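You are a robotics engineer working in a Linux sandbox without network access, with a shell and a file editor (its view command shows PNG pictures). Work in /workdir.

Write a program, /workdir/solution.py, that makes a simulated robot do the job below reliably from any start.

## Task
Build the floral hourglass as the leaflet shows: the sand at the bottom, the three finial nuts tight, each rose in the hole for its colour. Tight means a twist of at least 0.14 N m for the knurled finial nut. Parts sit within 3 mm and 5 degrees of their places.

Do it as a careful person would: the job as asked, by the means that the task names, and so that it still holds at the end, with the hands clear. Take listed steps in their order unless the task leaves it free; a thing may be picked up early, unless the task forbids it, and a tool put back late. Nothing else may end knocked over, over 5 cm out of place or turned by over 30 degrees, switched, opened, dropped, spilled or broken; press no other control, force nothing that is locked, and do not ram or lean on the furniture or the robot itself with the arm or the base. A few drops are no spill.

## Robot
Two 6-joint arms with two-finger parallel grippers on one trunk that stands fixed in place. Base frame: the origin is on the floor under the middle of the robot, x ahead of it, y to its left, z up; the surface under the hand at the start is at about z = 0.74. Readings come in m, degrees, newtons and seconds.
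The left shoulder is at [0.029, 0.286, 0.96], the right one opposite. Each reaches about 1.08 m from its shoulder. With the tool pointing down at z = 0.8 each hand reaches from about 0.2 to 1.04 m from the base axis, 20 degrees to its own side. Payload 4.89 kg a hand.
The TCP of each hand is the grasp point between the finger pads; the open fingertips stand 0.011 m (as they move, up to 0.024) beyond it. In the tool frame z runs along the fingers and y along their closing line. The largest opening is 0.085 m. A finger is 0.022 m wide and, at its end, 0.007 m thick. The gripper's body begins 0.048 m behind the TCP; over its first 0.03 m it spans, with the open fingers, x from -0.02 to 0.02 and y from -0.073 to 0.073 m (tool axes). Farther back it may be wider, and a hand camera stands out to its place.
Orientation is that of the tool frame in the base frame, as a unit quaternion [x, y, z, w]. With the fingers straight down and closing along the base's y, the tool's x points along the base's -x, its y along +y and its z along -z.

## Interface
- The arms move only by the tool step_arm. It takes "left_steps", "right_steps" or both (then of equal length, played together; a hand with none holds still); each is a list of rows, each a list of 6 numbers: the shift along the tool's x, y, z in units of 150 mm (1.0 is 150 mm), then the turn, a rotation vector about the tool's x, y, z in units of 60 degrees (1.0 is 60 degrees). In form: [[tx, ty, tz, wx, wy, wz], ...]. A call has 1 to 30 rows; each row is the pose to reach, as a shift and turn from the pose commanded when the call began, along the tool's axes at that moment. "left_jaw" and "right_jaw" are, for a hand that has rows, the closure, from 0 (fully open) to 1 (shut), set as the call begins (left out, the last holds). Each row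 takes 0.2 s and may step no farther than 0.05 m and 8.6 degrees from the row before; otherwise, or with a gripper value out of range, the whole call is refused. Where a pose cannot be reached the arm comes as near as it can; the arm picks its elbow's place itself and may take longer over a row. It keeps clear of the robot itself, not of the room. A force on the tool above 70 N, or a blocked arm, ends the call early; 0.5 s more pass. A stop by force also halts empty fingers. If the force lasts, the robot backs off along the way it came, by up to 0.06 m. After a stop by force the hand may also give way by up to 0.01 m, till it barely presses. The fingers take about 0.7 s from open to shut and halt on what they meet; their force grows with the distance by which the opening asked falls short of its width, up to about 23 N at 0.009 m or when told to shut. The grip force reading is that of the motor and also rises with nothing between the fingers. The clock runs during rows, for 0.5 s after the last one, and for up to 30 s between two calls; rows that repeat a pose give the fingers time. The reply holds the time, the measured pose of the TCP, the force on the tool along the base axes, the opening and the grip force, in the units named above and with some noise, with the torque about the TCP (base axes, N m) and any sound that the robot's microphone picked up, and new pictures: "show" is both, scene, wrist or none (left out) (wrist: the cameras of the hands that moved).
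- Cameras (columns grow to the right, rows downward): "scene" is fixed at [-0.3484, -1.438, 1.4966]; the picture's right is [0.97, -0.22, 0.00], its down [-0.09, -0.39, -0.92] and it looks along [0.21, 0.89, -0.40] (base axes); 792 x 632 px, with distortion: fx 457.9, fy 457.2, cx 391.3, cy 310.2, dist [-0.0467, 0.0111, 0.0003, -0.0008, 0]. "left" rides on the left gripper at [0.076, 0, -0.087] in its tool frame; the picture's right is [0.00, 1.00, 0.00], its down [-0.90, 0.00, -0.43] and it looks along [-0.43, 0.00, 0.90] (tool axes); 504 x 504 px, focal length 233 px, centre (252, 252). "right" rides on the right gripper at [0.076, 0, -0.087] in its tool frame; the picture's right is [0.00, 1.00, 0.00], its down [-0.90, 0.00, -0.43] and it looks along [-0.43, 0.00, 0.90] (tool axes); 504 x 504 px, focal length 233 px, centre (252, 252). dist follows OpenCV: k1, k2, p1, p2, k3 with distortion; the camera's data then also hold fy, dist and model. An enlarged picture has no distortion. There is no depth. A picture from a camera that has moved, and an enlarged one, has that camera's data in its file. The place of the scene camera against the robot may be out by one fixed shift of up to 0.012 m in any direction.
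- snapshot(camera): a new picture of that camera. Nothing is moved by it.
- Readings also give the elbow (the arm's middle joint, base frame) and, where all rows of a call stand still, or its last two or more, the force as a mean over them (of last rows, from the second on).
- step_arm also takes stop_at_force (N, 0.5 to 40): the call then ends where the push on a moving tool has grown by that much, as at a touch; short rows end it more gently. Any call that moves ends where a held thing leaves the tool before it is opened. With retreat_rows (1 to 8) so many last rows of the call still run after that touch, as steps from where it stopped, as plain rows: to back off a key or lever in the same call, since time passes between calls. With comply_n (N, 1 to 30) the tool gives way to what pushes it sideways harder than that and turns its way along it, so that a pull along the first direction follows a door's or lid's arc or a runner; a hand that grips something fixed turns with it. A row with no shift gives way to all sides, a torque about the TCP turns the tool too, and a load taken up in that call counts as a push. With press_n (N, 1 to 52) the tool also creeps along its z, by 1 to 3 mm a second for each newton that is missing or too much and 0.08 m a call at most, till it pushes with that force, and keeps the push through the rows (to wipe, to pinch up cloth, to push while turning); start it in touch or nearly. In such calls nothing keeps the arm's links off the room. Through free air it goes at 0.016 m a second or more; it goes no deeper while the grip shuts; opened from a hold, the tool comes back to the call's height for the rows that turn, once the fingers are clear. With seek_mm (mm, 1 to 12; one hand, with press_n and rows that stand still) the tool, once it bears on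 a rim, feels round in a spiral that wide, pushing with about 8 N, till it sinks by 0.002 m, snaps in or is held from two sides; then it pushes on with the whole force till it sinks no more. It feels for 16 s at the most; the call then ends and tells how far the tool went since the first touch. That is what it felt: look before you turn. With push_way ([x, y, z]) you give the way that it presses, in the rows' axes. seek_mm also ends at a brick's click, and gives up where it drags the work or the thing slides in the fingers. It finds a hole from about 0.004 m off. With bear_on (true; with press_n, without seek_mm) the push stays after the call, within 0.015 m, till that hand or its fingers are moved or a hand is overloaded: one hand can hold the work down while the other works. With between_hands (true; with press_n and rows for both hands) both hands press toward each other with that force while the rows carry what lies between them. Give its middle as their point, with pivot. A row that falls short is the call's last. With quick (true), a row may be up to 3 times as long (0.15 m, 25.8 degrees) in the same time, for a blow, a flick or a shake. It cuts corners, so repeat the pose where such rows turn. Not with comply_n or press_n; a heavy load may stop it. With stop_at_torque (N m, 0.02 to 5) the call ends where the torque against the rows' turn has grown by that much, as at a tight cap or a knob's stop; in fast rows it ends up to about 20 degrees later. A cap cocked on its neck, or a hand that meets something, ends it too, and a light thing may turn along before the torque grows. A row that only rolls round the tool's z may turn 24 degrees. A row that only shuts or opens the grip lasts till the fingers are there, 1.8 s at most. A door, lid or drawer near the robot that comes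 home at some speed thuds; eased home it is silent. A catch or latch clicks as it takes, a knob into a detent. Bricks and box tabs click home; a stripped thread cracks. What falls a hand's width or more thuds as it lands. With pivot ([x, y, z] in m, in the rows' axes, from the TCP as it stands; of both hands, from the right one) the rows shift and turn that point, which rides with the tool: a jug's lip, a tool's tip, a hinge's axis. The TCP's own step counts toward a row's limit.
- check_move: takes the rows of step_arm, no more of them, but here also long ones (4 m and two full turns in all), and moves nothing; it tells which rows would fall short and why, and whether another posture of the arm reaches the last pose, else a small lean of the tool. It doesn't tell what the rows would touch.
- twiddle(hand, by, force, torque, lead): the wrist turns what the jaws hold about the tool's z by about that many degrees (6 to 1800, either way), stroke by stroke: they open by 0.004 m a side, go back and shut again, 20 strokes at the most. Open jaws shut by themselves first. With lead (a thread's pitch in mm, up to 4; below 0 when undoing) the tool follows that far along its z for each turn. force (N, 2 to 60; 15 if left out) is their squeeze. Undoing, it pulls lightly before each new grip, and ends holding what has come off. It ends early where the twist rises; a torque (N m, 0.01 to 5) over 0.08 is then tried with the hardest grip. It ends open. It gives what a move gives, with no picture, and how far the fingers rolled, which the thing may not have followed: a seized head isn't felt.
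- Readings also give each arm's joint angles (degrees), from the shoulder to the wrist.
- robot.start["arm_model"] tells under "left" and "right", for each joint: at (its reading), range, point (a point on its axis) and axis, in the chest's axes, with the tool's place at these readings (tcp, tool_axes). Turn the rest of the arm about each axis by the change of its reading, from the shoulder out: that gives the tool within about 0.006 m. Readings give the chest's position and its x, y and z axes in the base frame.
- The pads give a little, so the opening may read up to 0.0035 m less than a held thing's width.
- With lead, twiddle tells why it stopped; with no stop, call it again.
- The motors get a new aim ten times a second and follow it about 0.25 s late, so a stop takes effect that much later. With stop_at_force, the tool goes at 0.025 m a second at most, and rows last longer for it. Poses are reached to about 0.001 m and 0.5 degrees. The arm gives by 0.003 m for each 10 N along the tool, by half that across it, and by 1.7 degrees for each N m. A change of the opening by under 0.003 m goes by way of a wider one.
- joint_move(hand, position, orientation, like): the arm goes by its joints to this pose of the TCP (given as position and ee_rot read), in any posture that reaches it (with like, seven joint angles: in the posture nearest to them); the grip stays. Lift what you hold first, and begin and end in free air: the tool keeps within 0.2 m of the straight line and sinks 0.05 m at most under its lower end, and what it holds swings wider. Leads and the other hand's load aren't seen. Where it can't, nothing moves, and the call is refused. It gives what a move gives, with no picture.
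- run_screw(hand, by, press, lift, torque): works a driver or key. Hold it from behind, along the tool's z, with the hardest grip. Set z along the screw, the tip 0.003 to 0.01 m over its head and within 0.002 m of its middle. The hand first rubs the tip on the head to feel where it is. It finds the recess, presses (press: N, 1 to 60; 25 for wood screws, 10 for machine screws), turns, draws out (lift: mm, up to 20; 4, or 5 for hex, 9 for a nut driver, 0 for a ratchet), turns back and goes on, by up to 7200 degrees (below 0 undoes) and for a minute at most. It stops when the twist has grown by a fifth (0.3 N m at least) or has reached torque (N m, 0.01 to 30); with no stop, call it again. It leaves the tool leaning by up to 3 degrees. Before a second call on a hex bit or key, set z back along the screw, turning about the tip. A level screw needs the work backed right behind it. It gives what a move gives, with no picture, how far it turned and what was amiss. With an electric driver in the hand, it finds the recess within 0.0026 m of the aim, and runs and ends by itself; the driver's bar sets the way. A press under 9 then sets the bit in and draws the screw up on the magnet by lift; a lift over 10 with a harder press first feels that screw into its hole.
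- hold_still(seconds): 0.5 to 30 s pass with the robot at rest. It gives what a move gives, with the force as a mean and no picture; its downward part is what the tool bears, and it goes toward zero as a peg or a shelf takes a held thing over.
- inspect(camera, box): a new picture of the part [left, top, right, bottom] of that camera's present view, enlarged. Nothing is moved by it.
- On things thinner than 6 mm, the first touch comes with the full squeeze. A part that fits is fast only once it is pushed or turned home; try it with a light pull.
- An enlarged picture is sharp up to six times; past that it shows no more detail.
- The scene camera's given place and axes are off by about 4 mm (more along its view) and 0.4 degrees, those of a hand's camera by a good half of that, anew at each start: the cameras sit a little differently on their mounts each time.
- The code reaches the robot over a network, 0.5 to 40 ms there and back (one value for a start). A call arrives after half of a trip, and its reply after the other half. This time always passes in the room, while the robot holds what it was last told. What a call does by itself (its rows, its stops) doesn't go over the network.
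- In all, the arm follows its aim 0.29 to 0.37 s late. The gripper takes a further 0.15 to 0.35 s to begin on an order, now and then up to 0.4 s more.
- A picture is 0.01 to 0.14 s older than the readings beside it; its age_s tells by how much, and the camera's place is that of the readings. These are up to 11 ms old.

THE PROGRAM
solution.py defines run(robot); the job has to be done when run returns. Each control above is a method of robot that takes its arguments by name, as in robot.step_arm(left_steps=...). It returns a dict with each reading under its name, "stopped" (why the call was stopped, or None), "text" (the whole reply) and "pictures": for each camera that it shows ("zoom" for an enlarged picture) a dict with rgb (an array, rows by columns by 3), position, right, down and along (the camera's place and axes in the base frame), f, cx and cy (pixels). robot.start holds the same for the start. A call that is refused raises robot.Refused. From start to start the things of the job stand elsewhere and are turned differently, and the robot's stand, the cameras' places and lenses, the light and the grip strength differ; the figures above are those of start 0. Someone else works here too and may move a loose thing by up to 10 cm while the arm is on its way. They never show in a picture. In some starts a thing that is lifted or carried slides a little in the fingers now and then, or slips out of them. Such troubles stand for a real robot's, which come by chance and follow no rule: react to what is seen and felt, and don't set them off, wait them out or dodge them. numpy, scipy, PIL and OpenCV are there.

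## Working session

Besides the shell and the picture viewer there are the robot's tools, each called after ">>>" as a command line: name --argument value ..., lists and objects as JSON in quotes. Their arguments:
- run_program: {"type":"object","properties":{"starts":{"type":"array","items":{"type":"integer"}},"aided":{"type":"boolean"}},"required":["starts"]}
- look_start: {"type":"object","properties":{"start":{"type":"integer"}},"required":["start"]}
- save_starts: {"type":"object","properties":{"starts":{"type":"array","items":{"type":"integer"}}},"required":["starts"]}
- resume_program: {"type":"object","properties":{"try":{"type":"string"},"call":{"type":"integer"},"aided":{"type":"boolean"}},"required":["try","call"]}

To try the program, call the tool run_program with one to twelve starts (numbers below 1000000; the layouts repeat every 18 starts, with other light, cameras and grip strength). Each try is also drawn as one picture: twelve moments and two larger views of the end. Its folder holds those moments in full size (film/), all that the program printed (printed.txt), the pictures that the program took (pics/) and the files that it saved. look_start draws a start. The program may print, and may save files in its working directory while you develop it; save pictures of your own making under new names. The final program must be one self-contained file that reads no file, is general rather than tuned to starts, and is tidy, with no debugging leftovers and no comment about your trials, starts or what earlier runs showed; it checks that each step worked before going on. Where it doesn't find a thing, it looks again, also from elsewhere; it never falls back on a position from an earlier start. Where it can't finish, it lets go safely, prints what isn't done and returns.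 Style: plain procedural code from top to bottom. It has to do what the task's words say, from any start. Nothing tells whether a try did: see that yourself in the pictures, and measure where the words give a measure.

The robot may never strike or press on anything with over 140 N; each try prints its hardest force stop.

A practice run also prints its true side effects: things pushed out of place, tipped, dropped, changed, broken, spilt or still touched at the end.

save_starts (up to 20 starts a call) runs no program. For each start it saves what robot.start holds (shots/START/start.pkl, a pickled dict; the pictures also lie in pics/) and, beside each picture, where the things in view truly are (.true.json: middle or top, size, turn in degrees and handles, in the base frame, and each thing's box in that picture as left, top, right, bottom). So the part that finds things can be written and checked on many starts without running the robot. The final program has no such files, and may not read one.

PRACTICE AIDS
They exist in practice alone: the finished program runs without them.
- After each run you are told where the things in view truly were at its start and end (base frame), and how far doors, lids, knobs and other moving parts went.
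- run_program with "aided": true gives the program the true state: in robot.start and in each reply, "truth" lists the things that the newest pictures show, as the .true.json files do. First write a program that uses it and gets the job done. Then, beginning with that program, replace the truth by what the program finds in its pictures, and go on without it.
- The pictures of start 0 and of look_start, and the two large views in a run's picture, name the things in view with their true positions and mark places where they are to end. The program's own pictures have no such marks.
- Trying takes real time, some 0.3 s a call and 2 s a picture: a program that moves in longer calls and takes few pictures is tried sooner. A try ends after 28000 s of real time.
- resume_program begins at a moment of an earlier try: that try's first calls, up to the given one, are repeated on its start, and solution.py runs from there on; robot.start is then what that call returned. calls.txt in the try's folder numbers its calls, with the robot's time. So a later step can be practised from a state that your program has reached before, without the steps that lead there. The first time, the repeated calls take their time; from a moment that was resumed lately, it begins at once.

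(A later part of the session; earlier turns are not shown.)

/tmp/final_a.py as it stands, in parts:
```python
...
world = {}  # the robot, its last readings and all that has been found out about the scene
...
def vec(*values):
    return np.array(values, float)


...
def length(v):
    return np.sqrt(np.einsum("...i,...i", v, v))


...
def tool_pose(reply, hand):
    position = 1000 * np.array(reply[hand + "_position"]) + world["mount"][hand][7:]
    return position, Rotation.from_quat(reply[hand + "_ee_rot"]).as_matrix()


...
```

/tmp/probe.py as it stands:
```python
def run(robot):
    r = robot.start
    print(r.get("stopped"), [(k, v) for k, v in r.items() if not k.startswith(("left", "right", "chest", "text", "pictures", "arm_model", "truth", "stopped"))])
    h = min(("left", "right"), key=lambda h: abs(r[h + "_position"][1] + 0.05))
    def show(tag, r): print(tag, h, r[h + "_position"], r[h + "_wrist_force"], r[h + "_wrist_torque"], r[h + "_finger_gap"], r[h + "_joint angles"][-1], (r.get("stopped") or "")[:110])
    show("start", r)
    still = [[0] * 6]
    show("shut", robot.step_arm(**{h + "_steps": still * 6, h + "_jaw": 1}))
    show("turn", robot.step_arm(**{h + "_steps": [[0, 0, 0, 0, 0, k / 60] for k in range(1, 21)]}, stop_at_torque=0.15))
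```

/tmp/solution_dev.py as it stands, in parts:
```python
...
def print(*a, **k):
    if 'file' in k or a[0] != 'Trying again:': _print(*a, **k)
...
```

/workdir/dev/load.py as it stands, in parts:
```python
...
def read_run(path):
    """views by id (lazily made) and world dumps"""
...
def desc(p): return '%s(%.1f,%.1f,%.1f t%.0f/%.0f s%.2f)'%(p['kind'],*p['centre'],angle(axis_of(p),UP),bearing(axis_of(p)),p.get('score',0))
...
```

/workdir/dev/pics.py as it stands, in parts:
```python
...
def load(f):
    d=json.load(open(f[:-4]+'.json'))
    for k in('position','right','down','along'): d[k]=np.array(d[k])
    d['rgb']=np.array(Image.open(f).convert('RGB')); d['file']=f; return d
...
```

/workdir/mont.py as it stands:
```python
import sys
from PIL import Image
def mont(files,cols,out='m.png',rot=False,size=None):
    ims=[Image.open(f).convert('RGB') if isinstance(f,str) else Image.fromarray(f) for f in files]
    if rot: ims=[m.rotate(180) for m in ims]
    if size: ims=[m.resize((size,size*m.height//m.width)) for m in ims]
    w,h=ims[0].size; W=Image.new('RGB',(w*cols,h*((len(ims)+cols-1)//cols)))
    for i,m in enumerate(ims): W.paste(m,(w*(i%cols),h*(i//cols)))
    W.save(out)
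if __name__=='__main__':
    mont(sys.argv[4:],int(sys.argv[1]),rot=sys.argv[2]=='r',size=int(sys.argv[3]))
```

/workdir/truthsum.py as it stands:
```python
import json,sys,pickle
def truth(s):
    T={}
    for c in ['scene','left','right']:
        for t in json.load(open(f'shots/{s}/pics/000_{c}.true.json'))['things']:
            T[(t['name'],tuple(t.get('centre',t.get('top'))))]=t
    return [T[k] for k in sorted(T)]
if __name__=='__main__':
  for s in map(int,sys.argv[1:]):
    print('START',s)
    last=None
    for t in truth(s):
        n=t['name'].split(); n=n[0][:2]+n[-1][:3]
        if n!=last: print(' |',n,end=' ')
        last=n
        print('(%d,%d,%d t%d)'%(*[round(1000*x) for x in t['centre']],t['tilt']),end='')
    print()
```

>>> resume_program --try "027_start8008" --call 570

```text
start 8008: the program ran to its end; ended at 882 s after 2 calls; force stops 0; side effects: hg finial0 is still touched; picture: runs/029_start8008/film.png
truly, at the start (base frame, m): sand glass middle [0.663, 0.154, 0.801], turned 162.0 degrees; brass top cup middle [0.733, -0.25, 0.764], turned -90.0 degrees; fluted pillar sleeve middle [0.826, 0.24, 0.762], turned -160.0 degrees; fluted pillar sleeve middle [0.685, 0.388, 0.762], turned -50.0 degrees; large pearl bead middle [0.468, 0.231, 0.748], turned -54.0 degrees; fluted pillar sleeve middle [0.568, 0.352, 0.771], turned -2.0 degrees; fluted pillar sleeve middle [0.472, 0.335, 0.762], turned 141.0 degrees; large pearl bead middle [0.81, -0.14, 0.748], turned -175.0 degrees; fluted pillar sleeve middle [0.557, -0.09, 0.771], turned 52.0 degrees; fluted pillar sleeve middle [0.821, 0.179, 0.746], turned -91.0 degrees; large pearl bead middle [0.614, 0.248, 0.757], turned -101.0 degrees; marble top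 plate middle [0.718, 0.265, 0.775], turned -90.0 degrees; pink silk rose head middle [0.488, -0.403, 0.751], turned -150.0 degrees; cream silk rose head middle [0.71, -0.369, 0.76], turned -152.0 degrees; pink silk rose head middle [0.63, -0.322, 0.76], turned -79.0 degrees; cream silk rose head middle [0.743, -0.504, 0.751], turned -5.0 degrees
truly, at the end (base frame, m): sand glass middle [0.679, -0.05, 0.825], turned 162.0 degrees; fluted pillar sleeve middle [0.656, -0.011, 0.795], turned 142.0 degrees; fluted pillar sleeve middle [0.656, -0.087, 0.795], turned -95.0 degrees; large pearl bead middle [0.722, -0.049, 0.826], turned -32.0 degrees; fluted pillar sleeve middle [0.656, -0.011, 0.857], turned -45.0 degrees; fluted pillar sleeve middle [0.723, -0.05, 0.857], turned 157.0 degrees; large pearl bead middle [0.656, -0.012, 0.826], turned 113.0 degrees; fluted pillar sleeve middle [0.722, -0.049, 0.795], turned 63.0 degrees; fluted pillar sleeve middle [0.657, -0.088, 0.857], turned -142.0 degrees; large pearl bead middle [0.656, -0.087, 0.826], turned -148.0 degrees; marble top plate middle [0.679, -0.049, 0.894], turned -90.0 degrees; pink silk rose head middle [0.488, -0.403, 0.751], turned -150.0 degrees; cream silk rose head middle [0.71, -0.369, 0.76], turned -152.0 degrees; pink silk rose head middle [0.63, -0.322, 0.76], turned -79.0 degrees; cream silk rose head middle [0.743, -0.504, 0.751], turned -5.0 degrees; orange silk rose head middle [0.569, -0.482, 0.752], turned -100.0 degrees
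the twist at the wrist rose to the torque asked for [('clock', 879.0), ('fingers rolled', 0.0), ('strokes', 2)]
start left [0.6561, -0.012, 0.9145] [0.1, 1.2, -0.4] [0.03, 0.05, -0.03] 0.0315 -73.2 the twist at the wrist rose to the torque asked for
shut left [0.6561, -0.012, 0.9145] [1.3, -0.8, -0.1] [0.01, -0.02, 0.02] 0.0204 -73.2 
turn left [0.6561, -0.012, 0.9145] [0.5, -0.5, 0.8] [0.03, -0.01, -0.11] 0.0204 -73.5 stopped in row 2 (left hand): the torque grew by the amount asked; the commanded pose is now the measured one
```

```bash
cd /workdir && cp solution.py /tmp/probe.py && cp /tmp/final_a.py solution.py
```

```text
(no output)
```

```bash
cd /workdir && cat > solution.py <<'E'
def run(robot):
    h = "right"
    def show(tag, r): print(tag, r[h + "_position"], r[h + "_wrist_force"], r[h + "_wrist_torque"], r[h + "_finger_gap"], r[h + "_joint angles"][-1], (r.get("stopped") or "")[:200])
    show("start", robot.start)
    robot.inspect(camera="left", box=[190, 200, 314, 324])
    show("twiddle", robot.twiddle(hand=h, by=360, torque=0.2, lead=0.8))
    robot.inspect(camera="left", box=[190, 200, 314, 324])
E
```

```text
(no output)
```

>>> resume_program --try "027_start8008" --call 551

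```text
start 8008: the program ran to its end; ended at 828 s after 3 calls; force stops 0; side effects: hg finial0 is still touched; picture: runs/030_start8008/film.png
truly, at the start (base frame, m): sand glass middle [0.663, 0.154, 0.801], turned 162.0 degrees; brass top cup middle [0.733, -0.25, 0.764], turned -90.0 degrees; fluted pillar sleeve middle [0.826, 0.24, 0.762], turned -160.0 degrees; fluted pillar sleeve middle [0.685, 0.388, 0.762], turned -50.0 degrees; large pearl bead middle [0.468, 0.231, 0.748], turned -54.0 degrees; fluted pillar sleeve middle [0.568, 0.352, 0.771], turned -2.0 degrees; fluted pillar sleeve middle [0.472, 0.335, 0.762], turned 141.0 degrees; large pearl bead middle [0.81, -0.14, 0.748], turned -175.0 degrees; fluted pillar sleeve middle [0.557, -0.09, 0.771], turned 52.0 degrees; fluted pillar sleeve middle [0.821, 0.179, 0.746], turned -91.0 degrees; large pearl bead middle [0.614, 0.248, 0.757], turned -101.0 degrees; marble top plate middle [0.718, 0.265, 0.775], turned -90.0 degrees; pink silk rose head middle [0.488, -0.403, 0.751], turned -150.0 degrees; cream silk rose head middle [0.71, -0.369, 0.76], turned -152.0 degrees; pink silk rose head middle [0.63, -0.322, 0.76], turned -79.0 degrees; cream silk rose head middle [0.743, -0.504, 0.751], turned -5.0 degrees
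truly, at the end (base frame, m): sand glass middle [0.679, -0.05, 0.825], turned 162.0 degrees; brass top cup middle [0.679, -0.05, 0.875], turned -83.0 degrees; fluted pillar sleeve middle [0.656, -0.011, 0.795], turned 142.0 degrees; fluted pillar sleeve middle [0.656, -0.087, 0.795], turned -95.0 degrees; large pearl bead middle [0.723, -0.049, 0.826], turned -32.0 degrees; fluted pillar sleeve middle [0.657, -0.011, 0.857], turned -45.0 degrees; fluted pillar sleeve middle [0.723, -0.05, 0.857], turned 157.0 degrees; large pearl bead middle [0.656, -0.012, 0.826], turned 113.0 degrees; fluted pillar sleeve middle [0.722, -0.049, 0.795], turned 63.0 degrees; fluted pillar sleeve middle [0.657, -0.088, 0.857], turned -142.0 degrees; large pearl bead middle [0.656, -0.087, 0.826], turned -148.0 degrees; marble top plate middle [0.679, -0.049, 0.894], turned -90.0 degrees; pink silk rose head middle [0.488, -0.403, 0.751], turned -150.0 degrees; cream silk rose head middle [0.71, -0.369, 0.76], turned -152.0 degrees; pink silk rose head middle [0.63, -0.322, 0.76], turned -79.0 degrees; cream silk rose head middle [0.743, -0.504, 0.751], turned -5.0 degrees
start [0.656, -0.0117, 0.9244] [-0.3, 0.6, 0.9] [0.02, 0.03, 0.01] 0.0171 126.5 stopped in row 15 (right hand): the held thing left the tool; the commanded pose is now the measured one
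twiddle [0.6552, -0.012, 0.933] [0.3, -0.9, 0.5] [0.02, 0.03, 0.02] 0.0 125.8 the grip shut on nothing
```

```bash
cd /workdir && cp /tmp/final_a.py solution.py; sed -n '500,537p' runs/027_start8008/calls.txt | awk '{printf "%s@%s%s ",$1,$2,substr($4,1,1)}'; echo; sed -n '560,585p' runs/027_start5009/calls.txt | awk '{printf "%s@%s%s ",$1,$2,substr($4,1,1)}'
```

```text
500@729.6i 501@729.7i 502@732.4s 503@732.4i 504@734.1s 505@734.1i 506@736.4s 507@736.4i 508@737.5s 509@741.1s 510@742.4s 511@743.9s 512@745.7s 513@750.7s 514@750.7i 515@753.4s 516@753.4i 517@753.4i 518@753.5i 519@753.6i 520@754.8s 521@756.0s 522@757.5s 523@758.5h 524@760.7s 525@761.6s 526@765.0s 527@765.9s 528@766.9h 529@767.8s 530@768.8h 531@769.6s 532@771.3s 533@775.1s 534@777.0s 535@780.7s 536@782.4s 537@786.2s 
560@780.8s 561@783.3s 562@786.9s 563@788.4s 564@792.2s 565@794.4s 566@798.1s 567@800.1s 568@804.0s 569@806.6s 570@810.2s 571@846.7t 572@875.8t 573@877.4s 574@878.9s 575@878.9i 576@878.9i 577@881.4s 578@887.5s 579@891.0s 580@892.0s 581@893.0s 582@895.1s 583@897.0s 584@909.0t 585@910.5s 
```

```bash
cd /workdir && cmp solution.py runs/027_start1008/solution.py && echo identical
```

```text
identical
```

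>>> run_program --starts '[20005,30608,41409,52212,63014,73815,90003,139996,252009,450005,720017,900001]'

```text
start 20005: the program ran to its end; ended at 1137 s after 736 calls; force stops 0; side effects: none; picture: runs/031_start20005/film.png
truly, at the start (base frame, m): sand glass middle [0.847, 0.011, 0.801], turned -175.0 degrees; brass top cup middle [0.783, -0.25, 0.764], turned -90.0 degrees; fluted pillar sleeve middle [0.515, 0.088, 0.762], turned 60.0 degrees; fluted pillar sleeve middle [0.694, 0.118, 0.771], turned 169.0 degrees; large pearl bead middle [0.699, 0.358, 0.757], turned -99.0 degrees; fluted pillar sleeve middle [0.627, 0.088, 0.771], turned 86.0 degrees; fluted pillar sleeve middle [0.872, 0.26, 0.746], turned 74.0 degrees; large pearl bead middle [0.536, 0.237, 0.748], turned 15.0 degrees; fluted pillar sleeve middle [0.628, 0.255, 0.771], turned -36.0 degrees; fluted pillar sleeve middle [0.646, 0.163, 0.771], turned 5.0 degrees; large pearl bead middle [0.55, 0.309, 0.757], turned -9.0 degrees; marble top plate middle [0.768, 0.265, 0.775], turned -90.0 degrees; pink silk rose head middle [0.642, -0.336, 0.76], turned -175.0 degrees; cream silk rose head middle [0.686, -0.445, 0.761], turned 80.0 degrees; pink silk rose head middle [0.579, -0.299, 0.773], turned -130.0 degrees; cream silk rose head middle [0.681, -0.508, 0.752], turned 115.0 degrees
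truly, at the end (base frame, m): sand glass middle [0.729, -0.05, 0.825], turned -175.0 degrees; fluted pillar sleeve middle [0.772, -0.049, 0.857], turned -120.0 degrees; fluted pillar sleeve middle [0.771, -0.05, 0.795], turned 53.0 degrees; large pearl bead middle [0.772, -0.049, 0.826], turned -55.0 degrees; fluted pillar sleeve middle [0.706, -0.088, 0.795], turned -40.0 degrees; fluted pillar sleeve middle [0.705, -0.088, 0.857], turned -82.0 degrees; large pearl bead middle [0.706, -0.088, 0.826], turned -108.0 degrees; fluted pillar sleeve middle [0.706, -0.012, 0.857], turned -73.0 degrees; fluted pillar sleeve middle [0.706, -0.012, 0.795], turned 155.0 degrees; large pearl bead middle [0.706, -0.012, 0.826], turned -61.0 degrees; marble top plate middle [0.729, -0.05, 0.894], turned -90.0 degrees; pink silk rose head middle [0.746, 0.055, 0.777], turned -15.0 degrees; cream silk rose head middle [0.746, -0.155, 0.777], turned 157.0 degrees; pink silk rose head middle [0.698, -0.135, 0.777], turned -60.0 degrees; cream silk rose head middle [0.698, 0.035, 0.777], turned -134.0 degrees; orange silk rose head middle [0.728, -0.05, 0.912], turned -164.0 degrees
The hourglass is built.

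start 30608: the program ran to its end; ended at 1247 s after 802 calls; force stops 0; side effects: none; picture: runs/031_start30608/film.png
truly, at the start (base frame, m): sand glass middle [0.543, 0.129, 0.801], turned 2.0 degrees; brass top cup middle [0.633, -0.25, 0.764], turned -90.0 degrees; fluted pillar sleeve middle [0.464, -0.003, 0.771], turned 32.0 degrees; fluted pillar sleeve middle [0.717, 0.182, 0.762], turned -46.0 degrees; large pearl bead middle [0.411, 0.122, 0.757], turned -157.0 degrees; fluted pillar sleeve middle [0.519, 0.271, 0.771], turned 2.0 degrees; fluted pillar sleeve middle [0.461, 0.299, 0.771], turned 81.0 degrees; fluted pillar sleeve middle [0.724, 0.228, 0.746], turned -103.0 degrees; large pearl bead middle [0.493, 0.195, 0.757], turned 156.0 degrees; marble top plate middle [0.618, 0.265, 0.775], turned -90.0 degrees; pink silk rose head middle [0.451, -0.101, 0.774], turned -162.0 degrees; cream silk rose head middle [0.719, -0.408, 0.756], turned 109.0 degrees; pink silk rose head middle [0.492, -0.297, 0.761], turned 105.0 degrees; cream silk rose head middle [0.388, -0.415, 0.751], turned 79.0 degrees; orange silk rose head middle [0.528, -0.422, 0.773], turned 3.0 degrees; knurled finial nut middle [0.482, -0.073, 0.76], turned -2.0 degrees
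truly, at the end (base frame, m): sand glass middle [0.578, -0.051, 0.825], turned 3.0 degrees; fluted pillar sleeve middle [0.622, -0.051, 0.795], turned -2.0 degrees; fluted pillar sleeve middle [0.556, -0.088, 0.795], turned -6.0 degrees; large pearl bead middle [0.556, -0.088, 0.826], turned -87.0 degrees; fluted pillar sleeve middle [0.556, -0.012, 0.857], turned -35.0 degrees; fluted pillar sleeve middle [0.622, -0.051, 0.857], turned 96.0 degrees; large pearl bead middle [0.556, -0.013, 0.826], turned 50.0 degrees; fluted pillar sleeve middle [0.556, -0.088, 0.857], turned 97.0 degrees; fluted pillar sleeve middle [0.556, -0.013, 0.795], turned -1.0 degrees; large pearl bead middle [0.622, -0.051, 0.826], turned 146.0 degrees; marble top plate middle [0.578, -0.05, 0.894], turned -90.0 degrees; pink silk rose head middle [0.548, -0.135, 0.777], turned -94.0 degrees; cream silk rose head middle [0.595, -0.156, 0.777], turned 177.0 degrees; pink silk rose head middle [0.596, 0.055, 0.777], turned -20.0 degrees; cream silk rose head middle [0.549, 0.034, 0.777], turned -29.0 degrees; orange silk rose head middle [0.578, -0.05, 0.912], turned -165.0 degrees
The hourglass is built.

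start 41409: the program ran to its end; ended at 1421 s after 916 calls; force stops 0; side effects: none; picture: runs/031_start41409/film.png
truly, at the start (base frame, m): sand glass middle [0.953, 0.09, 0.786], turned -53.0 degrees; brass top cup middle [0.833, -0.25, 0.764], turned -90.0 degrees; fluted pillar sleeve middle [0.603, 0.296, 0.771], turned -15.0 degrees; fluted pillar sleeve middle [0.625, 0.014, 0.771], turned 69.0 degrees; large pearl bead middle [0.712, 0.196, 0.757], turned -8.0 degrees; fluted pillar sleeve middle [0.684, 0.09, 0.771], turned -63.0 degrees; fluted pillar sleeve middle [0.628, 0.331, 0.771], turned -163.0 degrees; large pearl bead middle [0.733, 0.345, 0.757], turned 142.0 degrees; fluted pillar sleeve middle [0.595, 0.383, 0.762], turned 3.0 degrees; fluted pillar sleeve middle [0.609, 0.167, 0.771], turned -43.0 degrees; large pearl bead middle [0.684, -0.028, 0.757], turned 69.0 degrees; marble top plate middle [0.818, 0.265, 0.775], turned -90.0 degrees; pink silk rose head middle [0.909, -0.115, 0.752], turned 52.0 degrees; cream silk rose head middle [0.602, -0.058, 0.761], turned 0.0 degrees; pink silk rose head middle [0.893, -0.38, 0.757], turned -63.0 degrees; cream silk rose head middle [0.803, -0.481, 0.752], turned -126.0 degrees
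truly, at the end (base frame, m): sand glass middle [0.778, -0.05, 0.825], turned -80.0 degrees; fluted pillar sleeve middle [0.756, -0.088, 0.857], turned 39.0 degrees; fluted pillar sleeve middle [0.822, -0.05, 0.857], turned 84.0 degrees; large pearl bead middle [0.756, -0.089, 0.826], turned -21.0 degrees; fluted pillar sleeve middle [0.821, -0.05, 0.795], turned -78.0 degrees; fluted pillar sleeve middle [0.756, -0.012, 0.795], turned -20.0 degrees; large pearl bead middle [0.757, -0.012, 0.826], turned 151.0 degrees; fluted pillar sleeve middle [0.755, -0.088, 0.795], turned -66.0 degrees; fluted pillar sleeve middle [0.756, -0.012, 0.857], turned 76.0 degrees; large pearl bead middle [0.821, -0.05, 0.826], turned 27.0 degrees; marble top plate middle [0.777, -0.05, 0.894], turned -90.0 degrees; pink silk rose head middle [0.748, -0.136, 0.777], turned -107.0 degrees; cream silk rose head middle [0.796, -0.155, 0.777], turned 136.0 degrees; pink silk rose head middle [0.796, 0.055, 0.777], turned 74.0 degrees; cream silk rose head middle [0.748, 0.034, 0.777], turned -54.0 degrees; orange silk rose head middle [0.778, -0.05, 0.912], turned -128.0 degrees
Trying again: the fingers met something above the nut
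The hourglass is built.

start 52212: the program ran to its end; ended at 1111 s after 712 calls; force stops 0; side effects: none; picture: runs/031_start52212/film.png
truly, at the start (base frame, m): sand glass middle [0.708, 0.157, 0.801], turned -167.0 degrees; brass top cup middle [0.733, -0.25, 0.764], turned -90.0 degrees; fluted pillar sleeve middle [0.602, 0.403, 0.762], turned 164.0 degrees; fluted pillar sleeve middle [0.603, 0.126, 0.771], turned 30.0 degrees; large pearl bead middle [0.789, 0.147, 0.757], turned -103.0 degrees; fluted pillar sleeve middle [0.469, 0.289, 0.762], turned 87.0 degrees; fluted pillar sleeve middle [0.52, -0.04, 0.771], turned 49.0 degrees; large pearl bead middle [0.483, 0.214, 0.748], turned 99.0 degrees; fluted pillar sleeve middle [0.673, 0.377, 0.762], turned -154.0 degrees; fluted pillar sleeve middle [0.641, 0.145, 0.771], turned 147.0 degrees; large pearl bead middle [0.599, 0.314, 0.757], turned -169.0 degrees; marble top plate middle [0.718, 0.265, 0.775], turned -90.0 degrees; pink silk rose head middle [0.532, -0.21, 0.76], turned -19.0 degrees; cream silk rose head middle [0.779, -0.392, 0.76], turned 117.0 degrees; pink silk rose head middle [0.691, -0.387, 0.76], turned 71.0 degrees; cream silk rose head middle [0.82, -0.135, 0.751], turned -162.0 degrees
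truly, at the end (base frame, m): sand glass middle [0.677, -0.05, 0.825], turned -167.0 degrees; fluted pillar sleeve middle [0.656, -0.013, 0.795], turned 157.0 degrees; fluted pillar sleeve middle [0.722, -0.051, 0.795], turned 6.0 degrees; large pearl bead middle [0.655, -0.012, 0.826], turned -171.0 degrees; fluted pillar sleeve middle [0.656, -0.089, 0.795], turned 11.0 degrees; fluted pillar sleeve middle [0.656, -0.012, 0.857], turned -11.0 degrees; large pearl bead middle [0.656, -0.088, 0.826], turned -10.0 degrees; fluted pillar sleeve middle [0.655, -0.088, 0.857], turned 145.0 degrees; fluted pillar sleeve middle [0.722, -0.051, 0.857], turned 149.0 degrees; large pearl bead middle [0.722, -0.05, 0.826], turned -178.0 degrees; marble top plate middle [0.678, -0.05, 0.894], turned -90.0 degrees; pink silk rose head middle [0.696, 0.054, 0.777], turned -118.0 degrees; cream silk rose head middle [0.696, -0.155, 0.777], turned -30.0 degrees; pink silk rose head middle [0.648, -0.135, 0.777], turned 30.0 degrees; cream silk rose head middle [0.648, 0.034, 0.777], turned 180.0 degrees; orange silk rose head middle [0.678, -0.05, 0.912], turned -58.0 degrees
The hourglass is built.

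start 63014: the program ran to its end; ended at 1137 s after 709 calls; force stops 0; side effects: none; picture: runs/031_start63014/film.png
truly, at the start (base frame, m): sand glass middle [0.733, 0.15, 0.801], turned -90.0 degrees; brass top cup middle [0.733, -0.25, 0.764], turned -90.0 degrees; fluted pillar sleeve middle [0.59, 0.036, 0.771], turned 136.0 degrees; fluted pillar sleeve middle [0.618, 0.378, 0.762], turned 1.0 degrees; large pearl bead middle [0.824, 0.063, 0.748], turned -57.0 degrees; fluted pillar sleeve middle [0.576, 0.348, 0.771], turned 22.0 degrees; fluted pillar sleeve middle [0.529, 0.308, 0.771], turned 81.0 degrees; large pearl bead middle [0.474, 0.311, 0.748], turned 131.0 degrees; fluted pillar sleeve middle [0.486, 0.22, 0.762], turned 77.0 degrees; fluted pillar sleeve middle [0.513, 0.277, 0.771], turned -10.0 degrees; large pearl bead middle [0.595, 0.217, 0.757], turned -84.0 degrees; marble top plate middle [0.718, 0.265, 0.775], turned -90.0 degrees; pink silk rose head middle [0.782, -0.152, 0.76], turned -2.0 degrees; cream silk rose head middle [0.649, -0.296, 0.76], turned 146.0 degrees; pink silk rose head middle [0.592, -0.456, 0.757], turned 30.0 degrees; cream silk rose head middle [0.811, -0.385, 0.751], turned -87.0 degrees
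truly, at the end (base frame, m): sand glass middle [0.678, -0.05, 0.825], turned -90.0 degrees; fluted pillar sleeve middle [0.721, -0.05, 0.795], turned 136.0 degrees; fluted pillar sleeve middle [0.656, -0.012, 0.795], turned 31.0 degrees; large pearl bead middle [0.721, -0.05, 0.826], turned -62.0 degrees; fluted pillar sleeve middle [0.656, -0.088, 0.857], turned -83.0 degrees; fluted pillar sleeve middle [0.656, -0.089, 0.795], turned 122.0 degrees; large pearl bead middle [0.656, -0.088, 0.826], turned 16.0 degrees; fluted pillar sleeve middle [0.722, -0.05, 0.857], turned 90.0 degrees; fluted pillar sleeve middle [0.656, -0.013, 0.857], turned -55.0 degrees; large pearl bead middle [0.656, -0.012, 0.826], turned -140.0 degrees; marble top plate middle [0.678, -0.05, 0.894], turned -90.0 degrees; pink silk rose head middle [0.696, 0.055, 0.777], turned 108.0 degrees; cream silk rose head middle [0.648, 0.035, 0.777], turned -29.0 degrees; pink silk rose head middle [0.648, -0.135, 0.777], turned -71.0 degrees; cream silk rose head middle [0.696, -0.155, 0.777], turned 73.0 degrees; orange silk rose head middle [0.678, -0.051, 0.912], turned 180.0 degrees
The hourglass is built.

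start 73815: the program ran to its end; ended at 1115 s after 708 calls; force stops 0; side effects: none; picture: runs/031_start73815/film.png
truly, at the start (base frame, m): sand glass middle [0.783, 0.154, 0.801], turned -23.0 degrees; brass top cup middle [0.733, -0.25, 0.764], turned -90.0 degrees; fluted pillar sleeve middle [0.468, 0.251, 0.762], turned -1.0 degrees; fluted pillar sleeve middle [0.469, 0.11, 0.762], turned 123.0 degrees; large pearl bead middle [0.466, -0.087, 0.748], turned 143.0 degrees; fluted pillar sleeve middle [0.596, 0.12, 0.771], turned -54.0 degrees; fluted pillar sleeve middle [0.525, 0.259, 0.771], turned 76.0 degrees; large pearl bead middle [0.474, 0.17, 0.748], turned -23.0 degrees; fluted pillar sleeve middle [0.678, 0.356, 0.771], turned -80.0 degrees; fluted pillar sleeve middle [0.607, 0.419, 0.762], turned 59.0 degrees; large pearl bead middle [0.712, 0.137, 0.757], turned 16.0 degrees; marble top plate middle [0.718, 0.265, 0.775], turned -90.0 degrees; pink silk rose head middle [0.663, -0.495, 0.751], turned -107.0 degrees; cream silk rose head middle [0.626, -0.436, 0.773], turned -39.0 degrees; pink silk rose head middle [0.811, -0.198, 0.751], turned -54.0 degrees; cream silk rose head middle [0.808, -0.387, 0.752], turned -135.0 degrees
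truly, at the end (base frame, m): sand glass middle [0.679, -0.05, 0.825], turned -82.0 degrees; fluted pillar sleeve middle [0.722, -0.049, 0.857], turned 14.0 degrees; fluted pillar sleeve middle [0.656, -0.088, 0.795], turned 21.0 degrees; large pearl bead middle [0.656, -0.012, 0.826], turned 88.0 degrees; fluted pillar sleeve middle [0.656, -0.012, 0.795], turned -126.0 degrees; fluted pillar sleeve middle [0.656, -0.012, 0.857], turned 31.0 degrees; large pearl bead middle [0.657, -0.088, 0.826], turned 30.0 degrees; fluted pillar sleeve middle [0.656, -0.089, 0.857], turned -141.0 degrees; fluted pillar sleeve middle [0.722, -0.051, 0.795], turned 95.0 degrees; large pearl bead middle [0.722, -0.051, 0.826], turned 12.0 degrees; marble top plate middle [0.678, -0.049, 0.894], turned -90.0 degrees; pink silk rose head middle [0.696, 0.055, 0.777], turned -45.0 degrees; cream silk rose head middle [0.696, -0.155, 0.777], turned -73.0 degrees; pink silk rose head middle [0.648, -0.136, 0.777], turned -122.0 degrees; cream silk rose head middle [0.648, 0.035, 0.777], turned -61.0 degrees; orange silk rose head middle [0.679, -0.05, 0.912], turned 137.0 degrees
The hourglass is built.

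start 90003: the program ran to its end; ended at 1148 s after 746 calls; force stops 0; side effects: none; picture: runs/031_start90003/film.png
truly, at the start (base frame, m): sand glass middle [0.58, 0.147, 0.801], turned -172.0 degrees; brass top cup middle [0.533, -0.25, 0.764], turned -90.0 degrees; fluted pillar sleeve middle [0.318, 0.159, 0.771], turned 107.0 degrees; fluted pillar sleeve middle [0.332, 0.225, 0.771], turned 25.0 degrees; large pearl bead middle [0.581, 0.057, 0.757], turned -152.0 degrees; fluted pillar sleeve middle [0.285, 0.302, 0.762], turned 60.0 degrees; fluted pillar sleeve middle [0.36, 0.353, 0.771], turned 159.0 degrees; fluted pillar sleeve middle [0.439, 0.442, 0.762], turned 158.0 degrees; fluted pillar sleeve middle [0.368, -0.009, 0.771], turned -114.0 degrees; large pearl bead middle [0.329, -0.291, 0.757], turned -3.0 degrees; marble top plate middle [0.518, 0.265, 0.775], turned -90.0 degrees; pink silk rose head middle [0.379, -0.049, 0.76], turned -178.0 degrees; cream silk rose head middle [0.404, -0.275, 0.761], turned -73.0 degrees; pink silk rose head middle [0.573, -0.332, 0.76], turned 91.0 degrees; cream silk rose head middle [0.505, -0.512, 0.752], turned 15.0 degrees; orange silk rose head middle [0.415, -0.469, 0.756], turned 4.0 degrees
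truly, at the end (base frame, m): sand glass middle [0.478, -0.049, 0.825], turned -172.0 degrees; fluted pillar sleeve middle [0.456, -0.088, 0.795], turned -31.0 degrees; fluted pillar sleeve middle [0.457, -0.012, 0.795], turned -27.0 degrees; large pearl bead middle [0.457, -0.012, 0.826], turned 172.0 degrees; fluted pillar sleeve middle [0.522, -0.05, 0.857], turned 71.0 degrees; fluted pillar sleeve middle [0.456, -0.087, 0.857], turned 53.0 degrees; large pearl bead middle [0.456, -0.088, 0.826], turned -13.0 degrees; fluted pillar sleeve middle [0.522, -0.05, 0.795], turned -67.0 degrees; fluted pillar sleeve middle [0.456, -0.012, 0.857], turned -99.0 degrees; large pearl bead middle [0.522, -0.05, 0.826], turned 4.0 degrees; marble top plate middle [0.478, -0.049, 0.894], turned -89.0 degrees; pink silk rose head middle [0.496, 0.055, 0.777], turned 73.0 degrees; cream silk rose head middle [0.448, 0.035, 0.777], turned 70.0 degrees; pink silk rose head middle [0.449, -0.135, 0.777], turned 42.0 degrees; cream silk rose head middle [0.497, -0.154, 0.777], turned 8.0 degrees; orange silk rose head middle [0.478, -0.049, 0.912], turned 166.0 degrees
The hourglass is built.

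start 139996: the program ran to its end; ended at 1287 s after 804 calls; force stops 0; side effects: none; picture: runs/031_start139996/film.png
truly, at the start (base frame, m): sand glass middle [0.579, 0.134, 0.801], turned 81.0 degrees; brass top cup middle [0.533, -0.25, 0.764], turned -90.0 degrees; fluted pillar sleeve middle [0.426, 0.181, 0.771], turned -164.0 degrees; fluted pillar sleeve middle [0.461, 0.383, 0.746], turned -1.0 degrees; large pearl bead middle [0.267, -0.207, 0.748], turned 77.0 degrees; fluted pillar sleeve middle [0.309, -0.043, 0.771], turned -77.0 degrees; large pearl bead middle [0.496, 0.132, 0.757], turned -124.0 degrees; fluted pillar sleeve middle [0.304, 0.408, 0.762], turned 77.0 degrees; fluted pillar sleeve middle [0.64, 0.157, 0.762], turned 69.0 degrees; marble top plate middle [0.518, 0.265, 0.775], turned -90.0 degrees; pink silk rose head middle [0.585, -0.279, 0.773], turned 37.0 degrees; cream silk rose head middle [0.355, -0.28, 0.76], turned -53.0 degrees; pink silk rose head middle [0.405, -0.296, 0.76], turned -140.0 degrees; cream silk rose head middle [0.339, -0.454, 0.757], turned 26.0 degrees; orange silk rose head middle [0.582, -0.438, 0.76], turned 105.0 degrees; knurled finial nut middle [0.267, -0.145, 0.751], turned 25.0 degrees
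truly, at the end (base frame, m): sand glass middle [0.477, -0.05, 0.825], turned 22.0 degrees; fluted pillar sleeve middle [0.521, -0.05, 0.857], turned -144.0 degrees; fluted pillar sleeve middle [0.456, -0.089, 0.857], turned 52.0 degrees; large pearl bead middle [0.455, -0.012, 0.826], turned -146.0 degrees; fluted pillar sleeve middle [0.455, -0.012, 0.857], turned -124.0 degrees; fluted pillar sleeve middle [0.455, -0.088, 0.795], turned -167.0 degrees; large pearl bead middle [0.521, -0.05, 0.826], turned -107.0 degrees; fluted pillar sleeve middle [0.456, -0.012, 0.795], turned 169.0 degrees; fluted pillar sleeve middle [0.521, -0.05, 0.795], turned 58.0 degrees; large pearl bead middle [0.455, -0.088, 0.826], turned 31.0 degrees; marble top plate middle [0.478, -0.05, 0.894], turned -90.0 degrees; pink silk rose head middle [0.448, -0.135, 0.777], turned 59.0 degrees; cream silk rose head middle [0.496, -0.155, 0.777], turned 15.0 degrees; pink silk rose head middle [0.496, 0.055, 0.777], turned -104.0 degrees; cream silk rose head middle [0.448, 0.035, 0.777], turned -120.0 degrees; orange silk rose head middle [0.478, -0.05, 0.912], turned -165.0 degrees
Trying again: there is no room to put the sleeve as it is held
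The hourglass is built.

start 252009: the program ran to its end; ended at 1338 s after 843 calls; force stops 0; side effects: none; picture: runs/031_start252009/film.png
truly, at the start (base frame, m): sand glass middle [0.953, 0.09, 0.786], turned -53.0 degrees; brass top cup middle [0.833, -0.25, 0.764], turned -90.0 degrees; fluted pillar sleeve middle [0.603, 0.296, 0.771], turned -15.0 degrees; fluted pillar sleeve middle [0.625, 0.014, 0.771], turned 69.0 degrees; large pearl bead middle [0.712, 0.196, 0.757], turned -8.0 degrees; fluted pillar sleeve middle [0.684, 0.09, 0.771], turned -63.0 degrees; fluted pillar sleeve middle [0.628, 0.331, 0.771], turned -163.0 degrees; large pearl bead middle [0.733, 0.345, 0.757], turned 142.0 degrees; fluted pillar sleeve middle [0.595, 0.383, 0.762], turned 3.0 degrees; fluted pillar sleeve middle [0.609, 0.167, 0.771], turned -43.0 degrees; large pearl bead middle [0.684, -0.028, 0.757], turned 69.0 degrees; marble top plate middle [0.818, 0.265, 0.775], turned -90.0 degrees; pink silk rose head middle [0.909, -0.115, 0.752], turned 52.0 degrees; cream silk rose head middle [0.602, -0.058, 0.761], turned 0.0 degrees; pink silk rose head middle [0.893, -0.38, 0.757], turned -63.0 degrees; cream silk rose head middle [0.803, -0.481, 0.752], turned -126.0 degrees
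truly, at the end (base frame, m): sand glass middle [0.779, -0.051, 0.825], turned -95.0 degrees; fluted pillar sleeve middle [0.757, -0.089, 0.857], turned 75.0 degrees; fluted pillar sleeve middle [0.823, -0.05, 0.857], turned 80.0 degrees; large pearl bead middle [0.757, -0.088, 0.826], turned -13.0 degrees; fluted pillar sleeve middle [0.822, -0.05, 0.795], turned -55.0 degrees; fluted pillar sleeve middle [0.757, -0.012, 0.795], turned 156.0 degrees; large pearl bead middle [0.756, -0.012, 0.826], turned -179.0 degrees; fluted pillar sleeve middle [0.757, -0.088, 0.795], turned -49.0 degrees; fluted pillar sleeve middle [0.756, -0.012, 0.857], turned -103.0 degrees; large pearl bead middle [0.823, -0.05, 0.826], turned 35.0 degrees; marble top plate middle [0.779, -0.05, 0.894], turned -90.0 degrees; pink silk rose head middle [0.749, -0.135, 0.777], turned 150.0 degrees; cream silk rose head middle [0.796, -0.156, 0.777], turned 135.0 degrees; pink silk rose head middle [0.797, 0.054, 0.777], turned 75.0 degrees; cream silk rose head middle [0.748, 0.034, 0.777], turned -61.0 degrees; orange silk rose head middle [0.779, -0.051, 0.912], turned -133.0 degrees
Trying again: the fingers met something above the nut
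The hourglass is built.

start 450005: the program ran to its end; ended at 1261 s after 839 calls; force stops 0; side effects: none; picture: runs/031_start450005/film.png
truly, at the start (base frame, m): sand glass middle [0.849, 0.112, 0.795], turned -155.0 degrees; brass top cup middle [0.733, -0.25, 0.764], turned -90.0 degrees; fluted pillar sleeve middle [0.668, 0.379, 0.762], turned 107.0 degrees; fluted pillar sleeve middle [0.589, 0.053, 0.771], turned 15.0 degrees; large pearl bead middle [0.461, -0.146, 0.748], turned -128.0 degrees; fluted pillar sleeve middle [0.558, 0.386, 0.762], turned 65.0 degrees; fluted pillar sleeve middle [0.503, 0.156, 0.771], turned -64.0 degrees; large pearl bead middle [0.878, 0.193, 0.748], turned -88.0 degrees; fluted pillar sleeve middle [0.504, 0.092, 0.771], turned 55.0 degrees; fluted pillar sleeve middle [0.466, 0.363, 0.762], turned 121.0 degrees; large pearl bead middle [0.511, 0.308, 0.757], turned -66.0 degrees; marble top plate middle [0.718, 0.265, 0.775], turned -90.0 degrees; pink silk rose head middle [0.892, -0.36, 0.751], turned -119.0 degrees; cream silk rose head middle [0.471, -0.434, 0.764], turned 75.0 degrees; pink silk rose head middle [0.521, -0.298, 0.761], turned -172.0 degrees; cream silk rose head middle [0.81, -0.106, 0.751], turned 143.0 degrees
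truly, at the end (base frame, m): sand glass middle [0.679, -0.05, 0.825], turned -160.0 degrees; fluted pillar sleeve middle [0.723, -0.051, 0.857], turned 156.0 degrees; fluted pillar sleeve middle [0.656, -0.012, 0.795], turned -30.0 degrees; large pearl bead middle [0.722, -0.051, 0.826], turned -132.0 degrees; fluted pillar sleeve middle [0.656, -0.088, 0.795], turned -16.0 degrees; fluted pillar sleeve middle [0.657, -0.088, 0.857], turned 163.0 degrees; large pearl bead middle [0.656, -0.012, 0.826], turned -132.0 degrees; fluted pillar sleeve middle [0.656, -0.012, 0.857], turned 8.0 degrees; fluted pillar sleeve middle [0.722, -0.051, 0.795], turned 147.0 degrees; large pearl bead middle [0.656, -0.088, 0.826], turned -169.0 degrees; marble top plate middle [0.678, -0.05, 0.894], turned -90.0 degrees; pink silk rose head middle [0.697, 0.055, 0.777], turned 45.0 degrees; cream silk rose head middle [0.697, -0.156, 0.777], turned 138.0 degrees; pink silk rose head middle [0.648, -0.136, 0.777], turned -149.0 degrees; cream silk rose head middle [0.648, 0.035, 0.777], turned 58.0 degrees; orange silk rose head middle [0.679, -0.05, 0.912], turned 135.0 degrees
Trying again: the nut has moved
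Trying again: the nut is not where it was
The hourglass is built.

start 720017: the program ran to its end; ended at 1287 s after 806 calls; force stops 0; side effects: none; picture: runs/031_start720017/film.png
truly, at the start (base frame, m): sand glass middle [0.737, 0.137, 0.801], turned -144.0 degrees; brass top cup middle [0.683, -0.25, 0.764], turned -90.0 degrees; fluted pillar sleeve middle [0.531, 0.323, 0.771], turned 33.0 degrees; fluted pillar sleeve middle [0.422, 0.087, 0.746], turned -94.0 degrees; large pearl bead middle [0.49, -0.019, 0.757], turned -166.0 degrees; fluted pillar sleeve middle [0.479, 0.221, 0.771], turned 110.0 degrees; fluted pillar sleeve middle [0.431, 0.311, 0.762], turned -155.0 degrees; large pearl bead middle [0.492, 0.387, 0.748], turned 115.0 degrees; fluted pillar sleeve middle [0.53, 0.214, 0.771], turned 9.0 degrees; fluted pillar sleeve middle [0.596, 0.184, 0.771], turned 5.0 degrees; large pearl bead middle [0.535, -0.142, 0.757], turned -70.0 degrees; marble top plate middle [0.668, 0.265, 0.775], turned -90.0 degrees; pink silk rose head middle [0.605, -0.499, 0.752], turned 5.0 degrees; cream silk rose head middle [0.462, -0.394, 0.759], turned -96.0 degrees; pink silk rose head middle [0.423, -0.099, 0.751], turned -2.0 degrees; cream silk rose head middle [0.757, -0.385, 0.756], turned -93.0 degrees
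truly, at the end (base frame, m): sand glass middle [0.629, -0.051, 0.825], turned -140.0 degrees; brass top cup middle [0.628, -0.05, 0.875], turned -90.0 degrees; fluted pillar sleeve middle [0.672, -0.05, 0.795], turned 17.0 degrees; fluted pillar sleeve middle [0.606, -0.088, 0.857], turned -37.0 degrees; large pearl bead middle [0.672, -0.051, 0.826], turned -142.0 degrees; fluted pillar sleeve middle [0.672, -0.05, 0.857], turned 124.0 degrees; fluted pillar sleeve middle [0.607, -0.012, 0.857], turned 158.0 degrees; large pearl bead middle [0.605, -0.089, 0.826], turned 63.0 degrees; fluted pillar sleeve middle [0.606, -0.013, 0.795], turned -38.0 degrees; fluted pillar sleeve middle [0.606, -0.089, 0.795], turned 72.0 degrees; large pearl bead middle [0.607, -0.012, 0.826], turned -112.0 degrees; marble top plate middle [0.628, -0.051, 0.894], turned -90.0 degrees; pink silk rose head middle [0.597, -0.136, 0.777], turned -2.0 degrees; cream silk rose head middle [0.646, -0.155, 0.777], turned -111.0 degrees; pink silk rose head middle [0.646, 0.055, 0.777], turned -132.0 degrees; cream silk rose head middle [0.598, 0.035, 0.777], turned -151.0 degrees
Trying again: the pink rose has moved
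Trying again: the pink rose is not where it was
The hourglass is built.

start 900001: the program ran to its end; ended at 1190 s after 764 calls; force stops 0; side effects: none; picture: runs/031_start900001/film.png
truly, at the start (base frame, m): sand glass middle [0.845, 0.139, 0.791], turned -91.0 degrees; brass top cup middle [0.733, -0.25, 0.764], turned -90.0 degrees; fluted pillar sleeve middle [0.479, 0.34, 0.762], turned 13.0 degrees; fluted pillar sleeve middle [0.644, 0.168, 0.771], turned 84.0 degrees; large pearl bead middle [0.512, 0.101, 0.757], turned 75.0 degrees; fluted pillar sleeve middle [0.468, 0.247, 0.762], turned -63.0 degrees; fluted pillar sleeve middle [0.583, 0.062, 0.771], turned -152.0 degrees; large pearl bead middle [0.467, 0.049, 0.748], turned 33.0 degrees; fluted pillar sleeve middle [0.573, 0.153, 0.771], turned -45.0 degrees; fluted pillar sleeve middle [0.462, 0.185, 0.762], turned 52.0 degrees; large pearl bead middle [0.484, -0.005, 0.748], turned -6.0 degrees; marble top plate middle [0.718, 0.265, 0.775], turned -90.0 degrees; pink silk rose head middle [0.749, -0.418, 0.773], turned 46.0 degrees; cream silk rose head middle [0.624, -0.373, 0.76], turned 95.0 degrees; pink silk rose head middle [0.548, -0.435, 0.76], turned -36.0 degrees; cream silk rose head middle [0.708, -0.479, 0.752], turned -84.0 degrees
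truly, at the end (base frame, m): sand glass middle [0.679, -0.051, 0.825], turned -95.0 degrees; brass top cup middle [0.678, -0.051, 0.875], turned -90.0 degrees; fluted pillar sleeve middle [0.656, -0.089, 0.857], turned -105.0 degrees; fluted pillar sleeve middle [0.656, -0.012, 0.795], turned 21.0 degrees; large pearl bead middle [0.656, -0.012, 0.826], turned 30.0 degrees; fluted pillar sleeve middle [0.656, -0.012, 0.857], turned -108.0 degrees; fluted pillar sleeve middle [0.722, -0.05, 0.857], turned -153.0 degrees; large pearl bead middle [0.722, -0.05, 0.826], turned 45.0 degrees; fluted pillar sleeve middle [0.722, -0.05, 0.795], turned -45.0 degrees; fluted pillar sleeve middle [0.656, -0.088, 0.795], turned -52.0 degrees; large pearl bead middle [0.656, -0.088, 0.826], turned 66.0 degrees; marble top plate middle [0.678, -0.05, 0.894], turned -90.0 degrees; pink silk rose head middle [0.648, -0.134, 0.777], turned -149.0 degrees; cream silk rose head middle [0.697, -0.155, 0.777], turned 77.0 degrees; pink silk rose head middle [0.696, 0.055, 0.777], turned -164.0 degrees; cream silk rose head middle [0.648, 0.035, 0.777], turned 71.0 degrees
The hourglass is built.
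```

```bash
cd /workdir && export OMP_NUM_THREADS=1 OPENBLAS_NUM_THREADS=1; cat > /tmp/e.py <<'E'
import glob,json,cv2,numpy as np
S={20005:728,30608:578,41409:778,52212:678,63014:678,73815:678,90003:478,139996:478,252009:778,450005:678,720017:628,900001:678}
def cut(fs,x,z,half,n):
    f=max(fs,key=lambda f:abs(json.load(open(f))['position'][1]+.05)); j=json.load(open(f)); im=cv2.imread(f[:-4]+'png')
    M=np.array([j['right'],j['down'],j['along']]); l=M@(np.array([x/1000,-.05,z])-j['position'])
    u,v=j['cx']+j['f']*l[0]/l[2],j['cy']+j['f']*l[1]/l[2]; r=j['f']*half/l[2]
    g=np.linspace(r,-r,n); return cv2.remap(im,np.float32(np.dstack(np.meshgrid(g+u,g+v))),None,cv2.INTER_CUBIC)
tiles=[]
for s,x in S.items():
    fs=sorted(glob.glob(f'/workdir/runs/031_start{s}/pics/*.json'),key=lambda f:int(f.split('/')[-1].split('_')[0]))
    t=cut(fs[-4:-2],x,.835,.095,320); t[:90,-90:]=cut(fs[-2:],x,.91,.04,90)
    cv2.putText(t,str(s),(4,16),0,.55,(255,255,255),2); tiles.append(t)
cv2.imwrite('/workdir/m.png',np.vstack([np.hstack(tiles[k:k+4]) for k in (0,4,8)]))
E
python3 /tmp/e.py; for d in runs/031_*; do echo -n "${d#*start}:$(grep -c twiddle $d/calls.txt) "; done; echo
cat > /tmp/f.py <<'E'
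exec(open('/workdir/dev/load.py').read())
V,W=read_run('025_start81'); w=[x for x in W if x[0]=='step'][14]
world.clear(); world.update(surroundings=np.zeros((0,4))); world.update(w[1]); world['reply']=w[2]
for i in (181,202):
    r=V[i][2]; p,R=tool_pose(r,'right'); print(i,p,'x',R[:,0],'z',R[:,2],r['right_joint angles'],r['right_elbow'],'left',r['left_position'])
print([desc(p) for p in world['parts'] if length(p['centre']-vec(570,-127,750))<130])
E
python3 /tmp/f.py
```

```text
139996:3 20005:3 252009:3 30608:3 41409:3 450005:4 52212:3 63014:4 720017:3 73815:3 900001:3 90003:3 
181 [ 568.21 -127.61  825.72] x [-0.81 -0.52 -0.27] z [ 0.23  0.14 -0.96] [14.8, 24.2, 0.0, 119.1, 157.9, 85.5, -17.4] [0.2292, -0.3693, 1.3484] left [0.6424, 0.1815, 1.0027]
202 [ 566.01 -136.81  824.82] x [-0.36 -0.92 -0.14] z [ 0.05  0.13 -0.99] [13.0, 24.4, 0.0, 113.5, 142.5, 83.4, -55.6] [0.2279, -0.3755, 1.3457] left [0.6437, 0.1805, 1.0045]
['orange(627.8,-156.9,760.7 t62/-175 s0.93)', 'cream(602.2,-58.7,761.1 t63/100 s0.85)', 'nut(571.1,-127.6,748.5 t123/-145 s0.74)', 'stub(648.5,-221.1,751.1 t0/99 s0.93)', 'stub(648.5,-121.1,750.8 t0/-26 s0.93)', 'pin(648.3,-171.0,754.5 t0/151 s0.71)']
```

View /workdir/m.png

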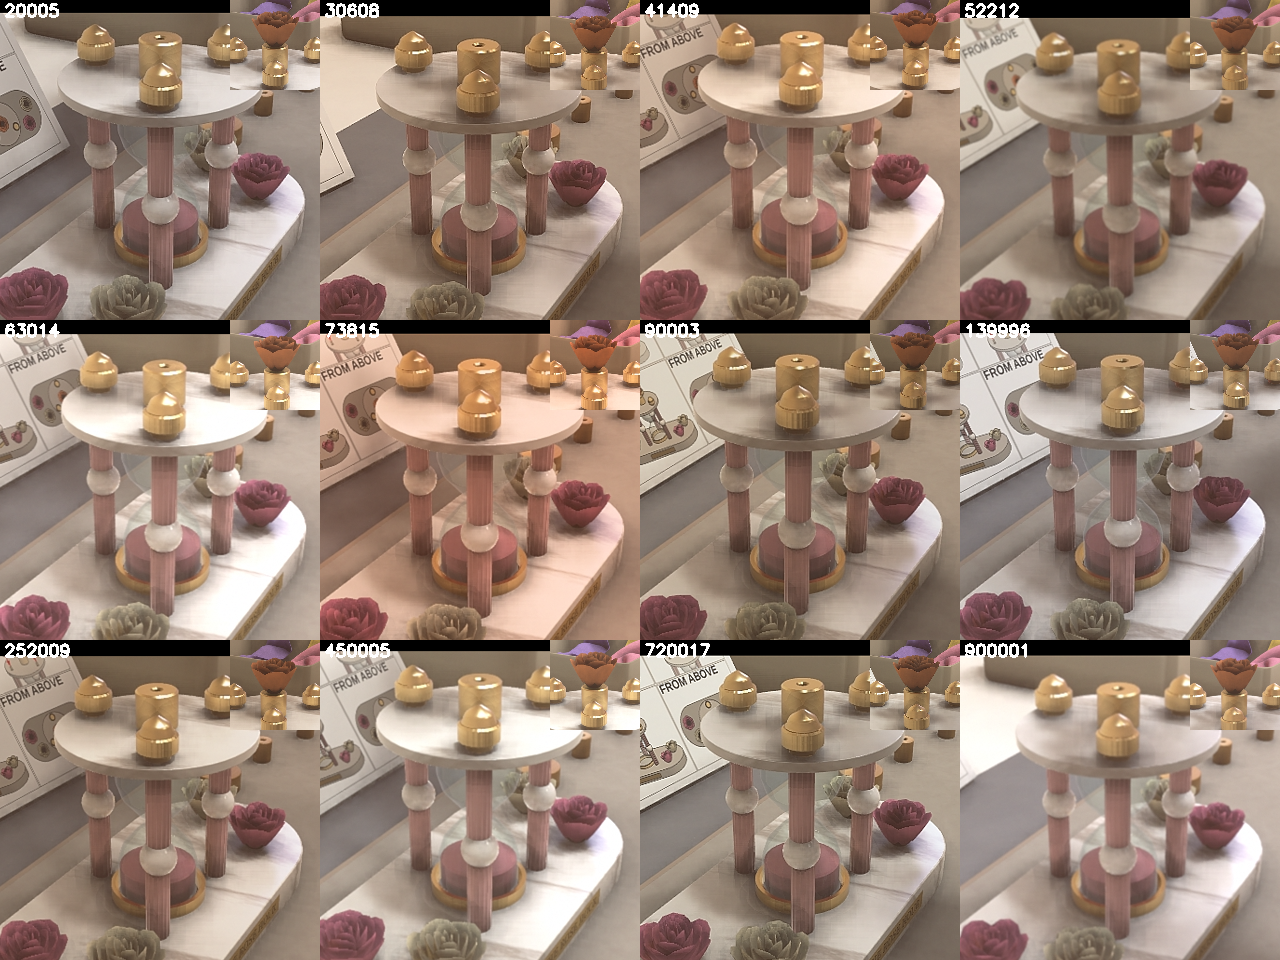

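```bash
cd /workdir && grep "found \(orange\|cream(6\)" runs/025_start81/log.txt | cut -c1-80 | head -4; cmp solution.py runs/031_start20005/solution.py && cmp solution.py runs/027_start1008/solution.py && echo "solution.py is the tested file"; grep -H "Trying\|Giving\|Not fitted" runs/027_*/printed.txt runs/031_*/printed.txt | sed 's/runs\/...._*start//; s/\/printed.txt//'; grep -l "is built" runs/027_*/printed.txt runs/031_*/printed.txt | wc -l
```

```text
  54.0   found orange(627.8,-156.9,760.7 t62/-175 s0.93)
  54.0   found cream(602.2,-58.7,761.1 t63/100 s0.85)
 893.7   found orange(627.7,-156.8,760.4 t63/-176 s0.93)
1260.1   found orange(627.7,-157.1,760.0 t64/-176 s0.94)
solution.py is the tested file
7012:Trying again: there is no room to put the sleeve as it is held
9017:Trying again: the fingers missed the bead
9017:Trying again: the bead is not where it was
139996:Trying again: there is no room to put the sleeve as it is held
252009:Trying again: the fingers met something above the nut
41409:Trying again: the fingers met something above the nut
450005:Trying again: the nut has moved
450005:Trying again: the nut is not where it was
720017:Trying again: the pink rose has moved
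720017:Trying again: the pink rose is not where it was
24
```

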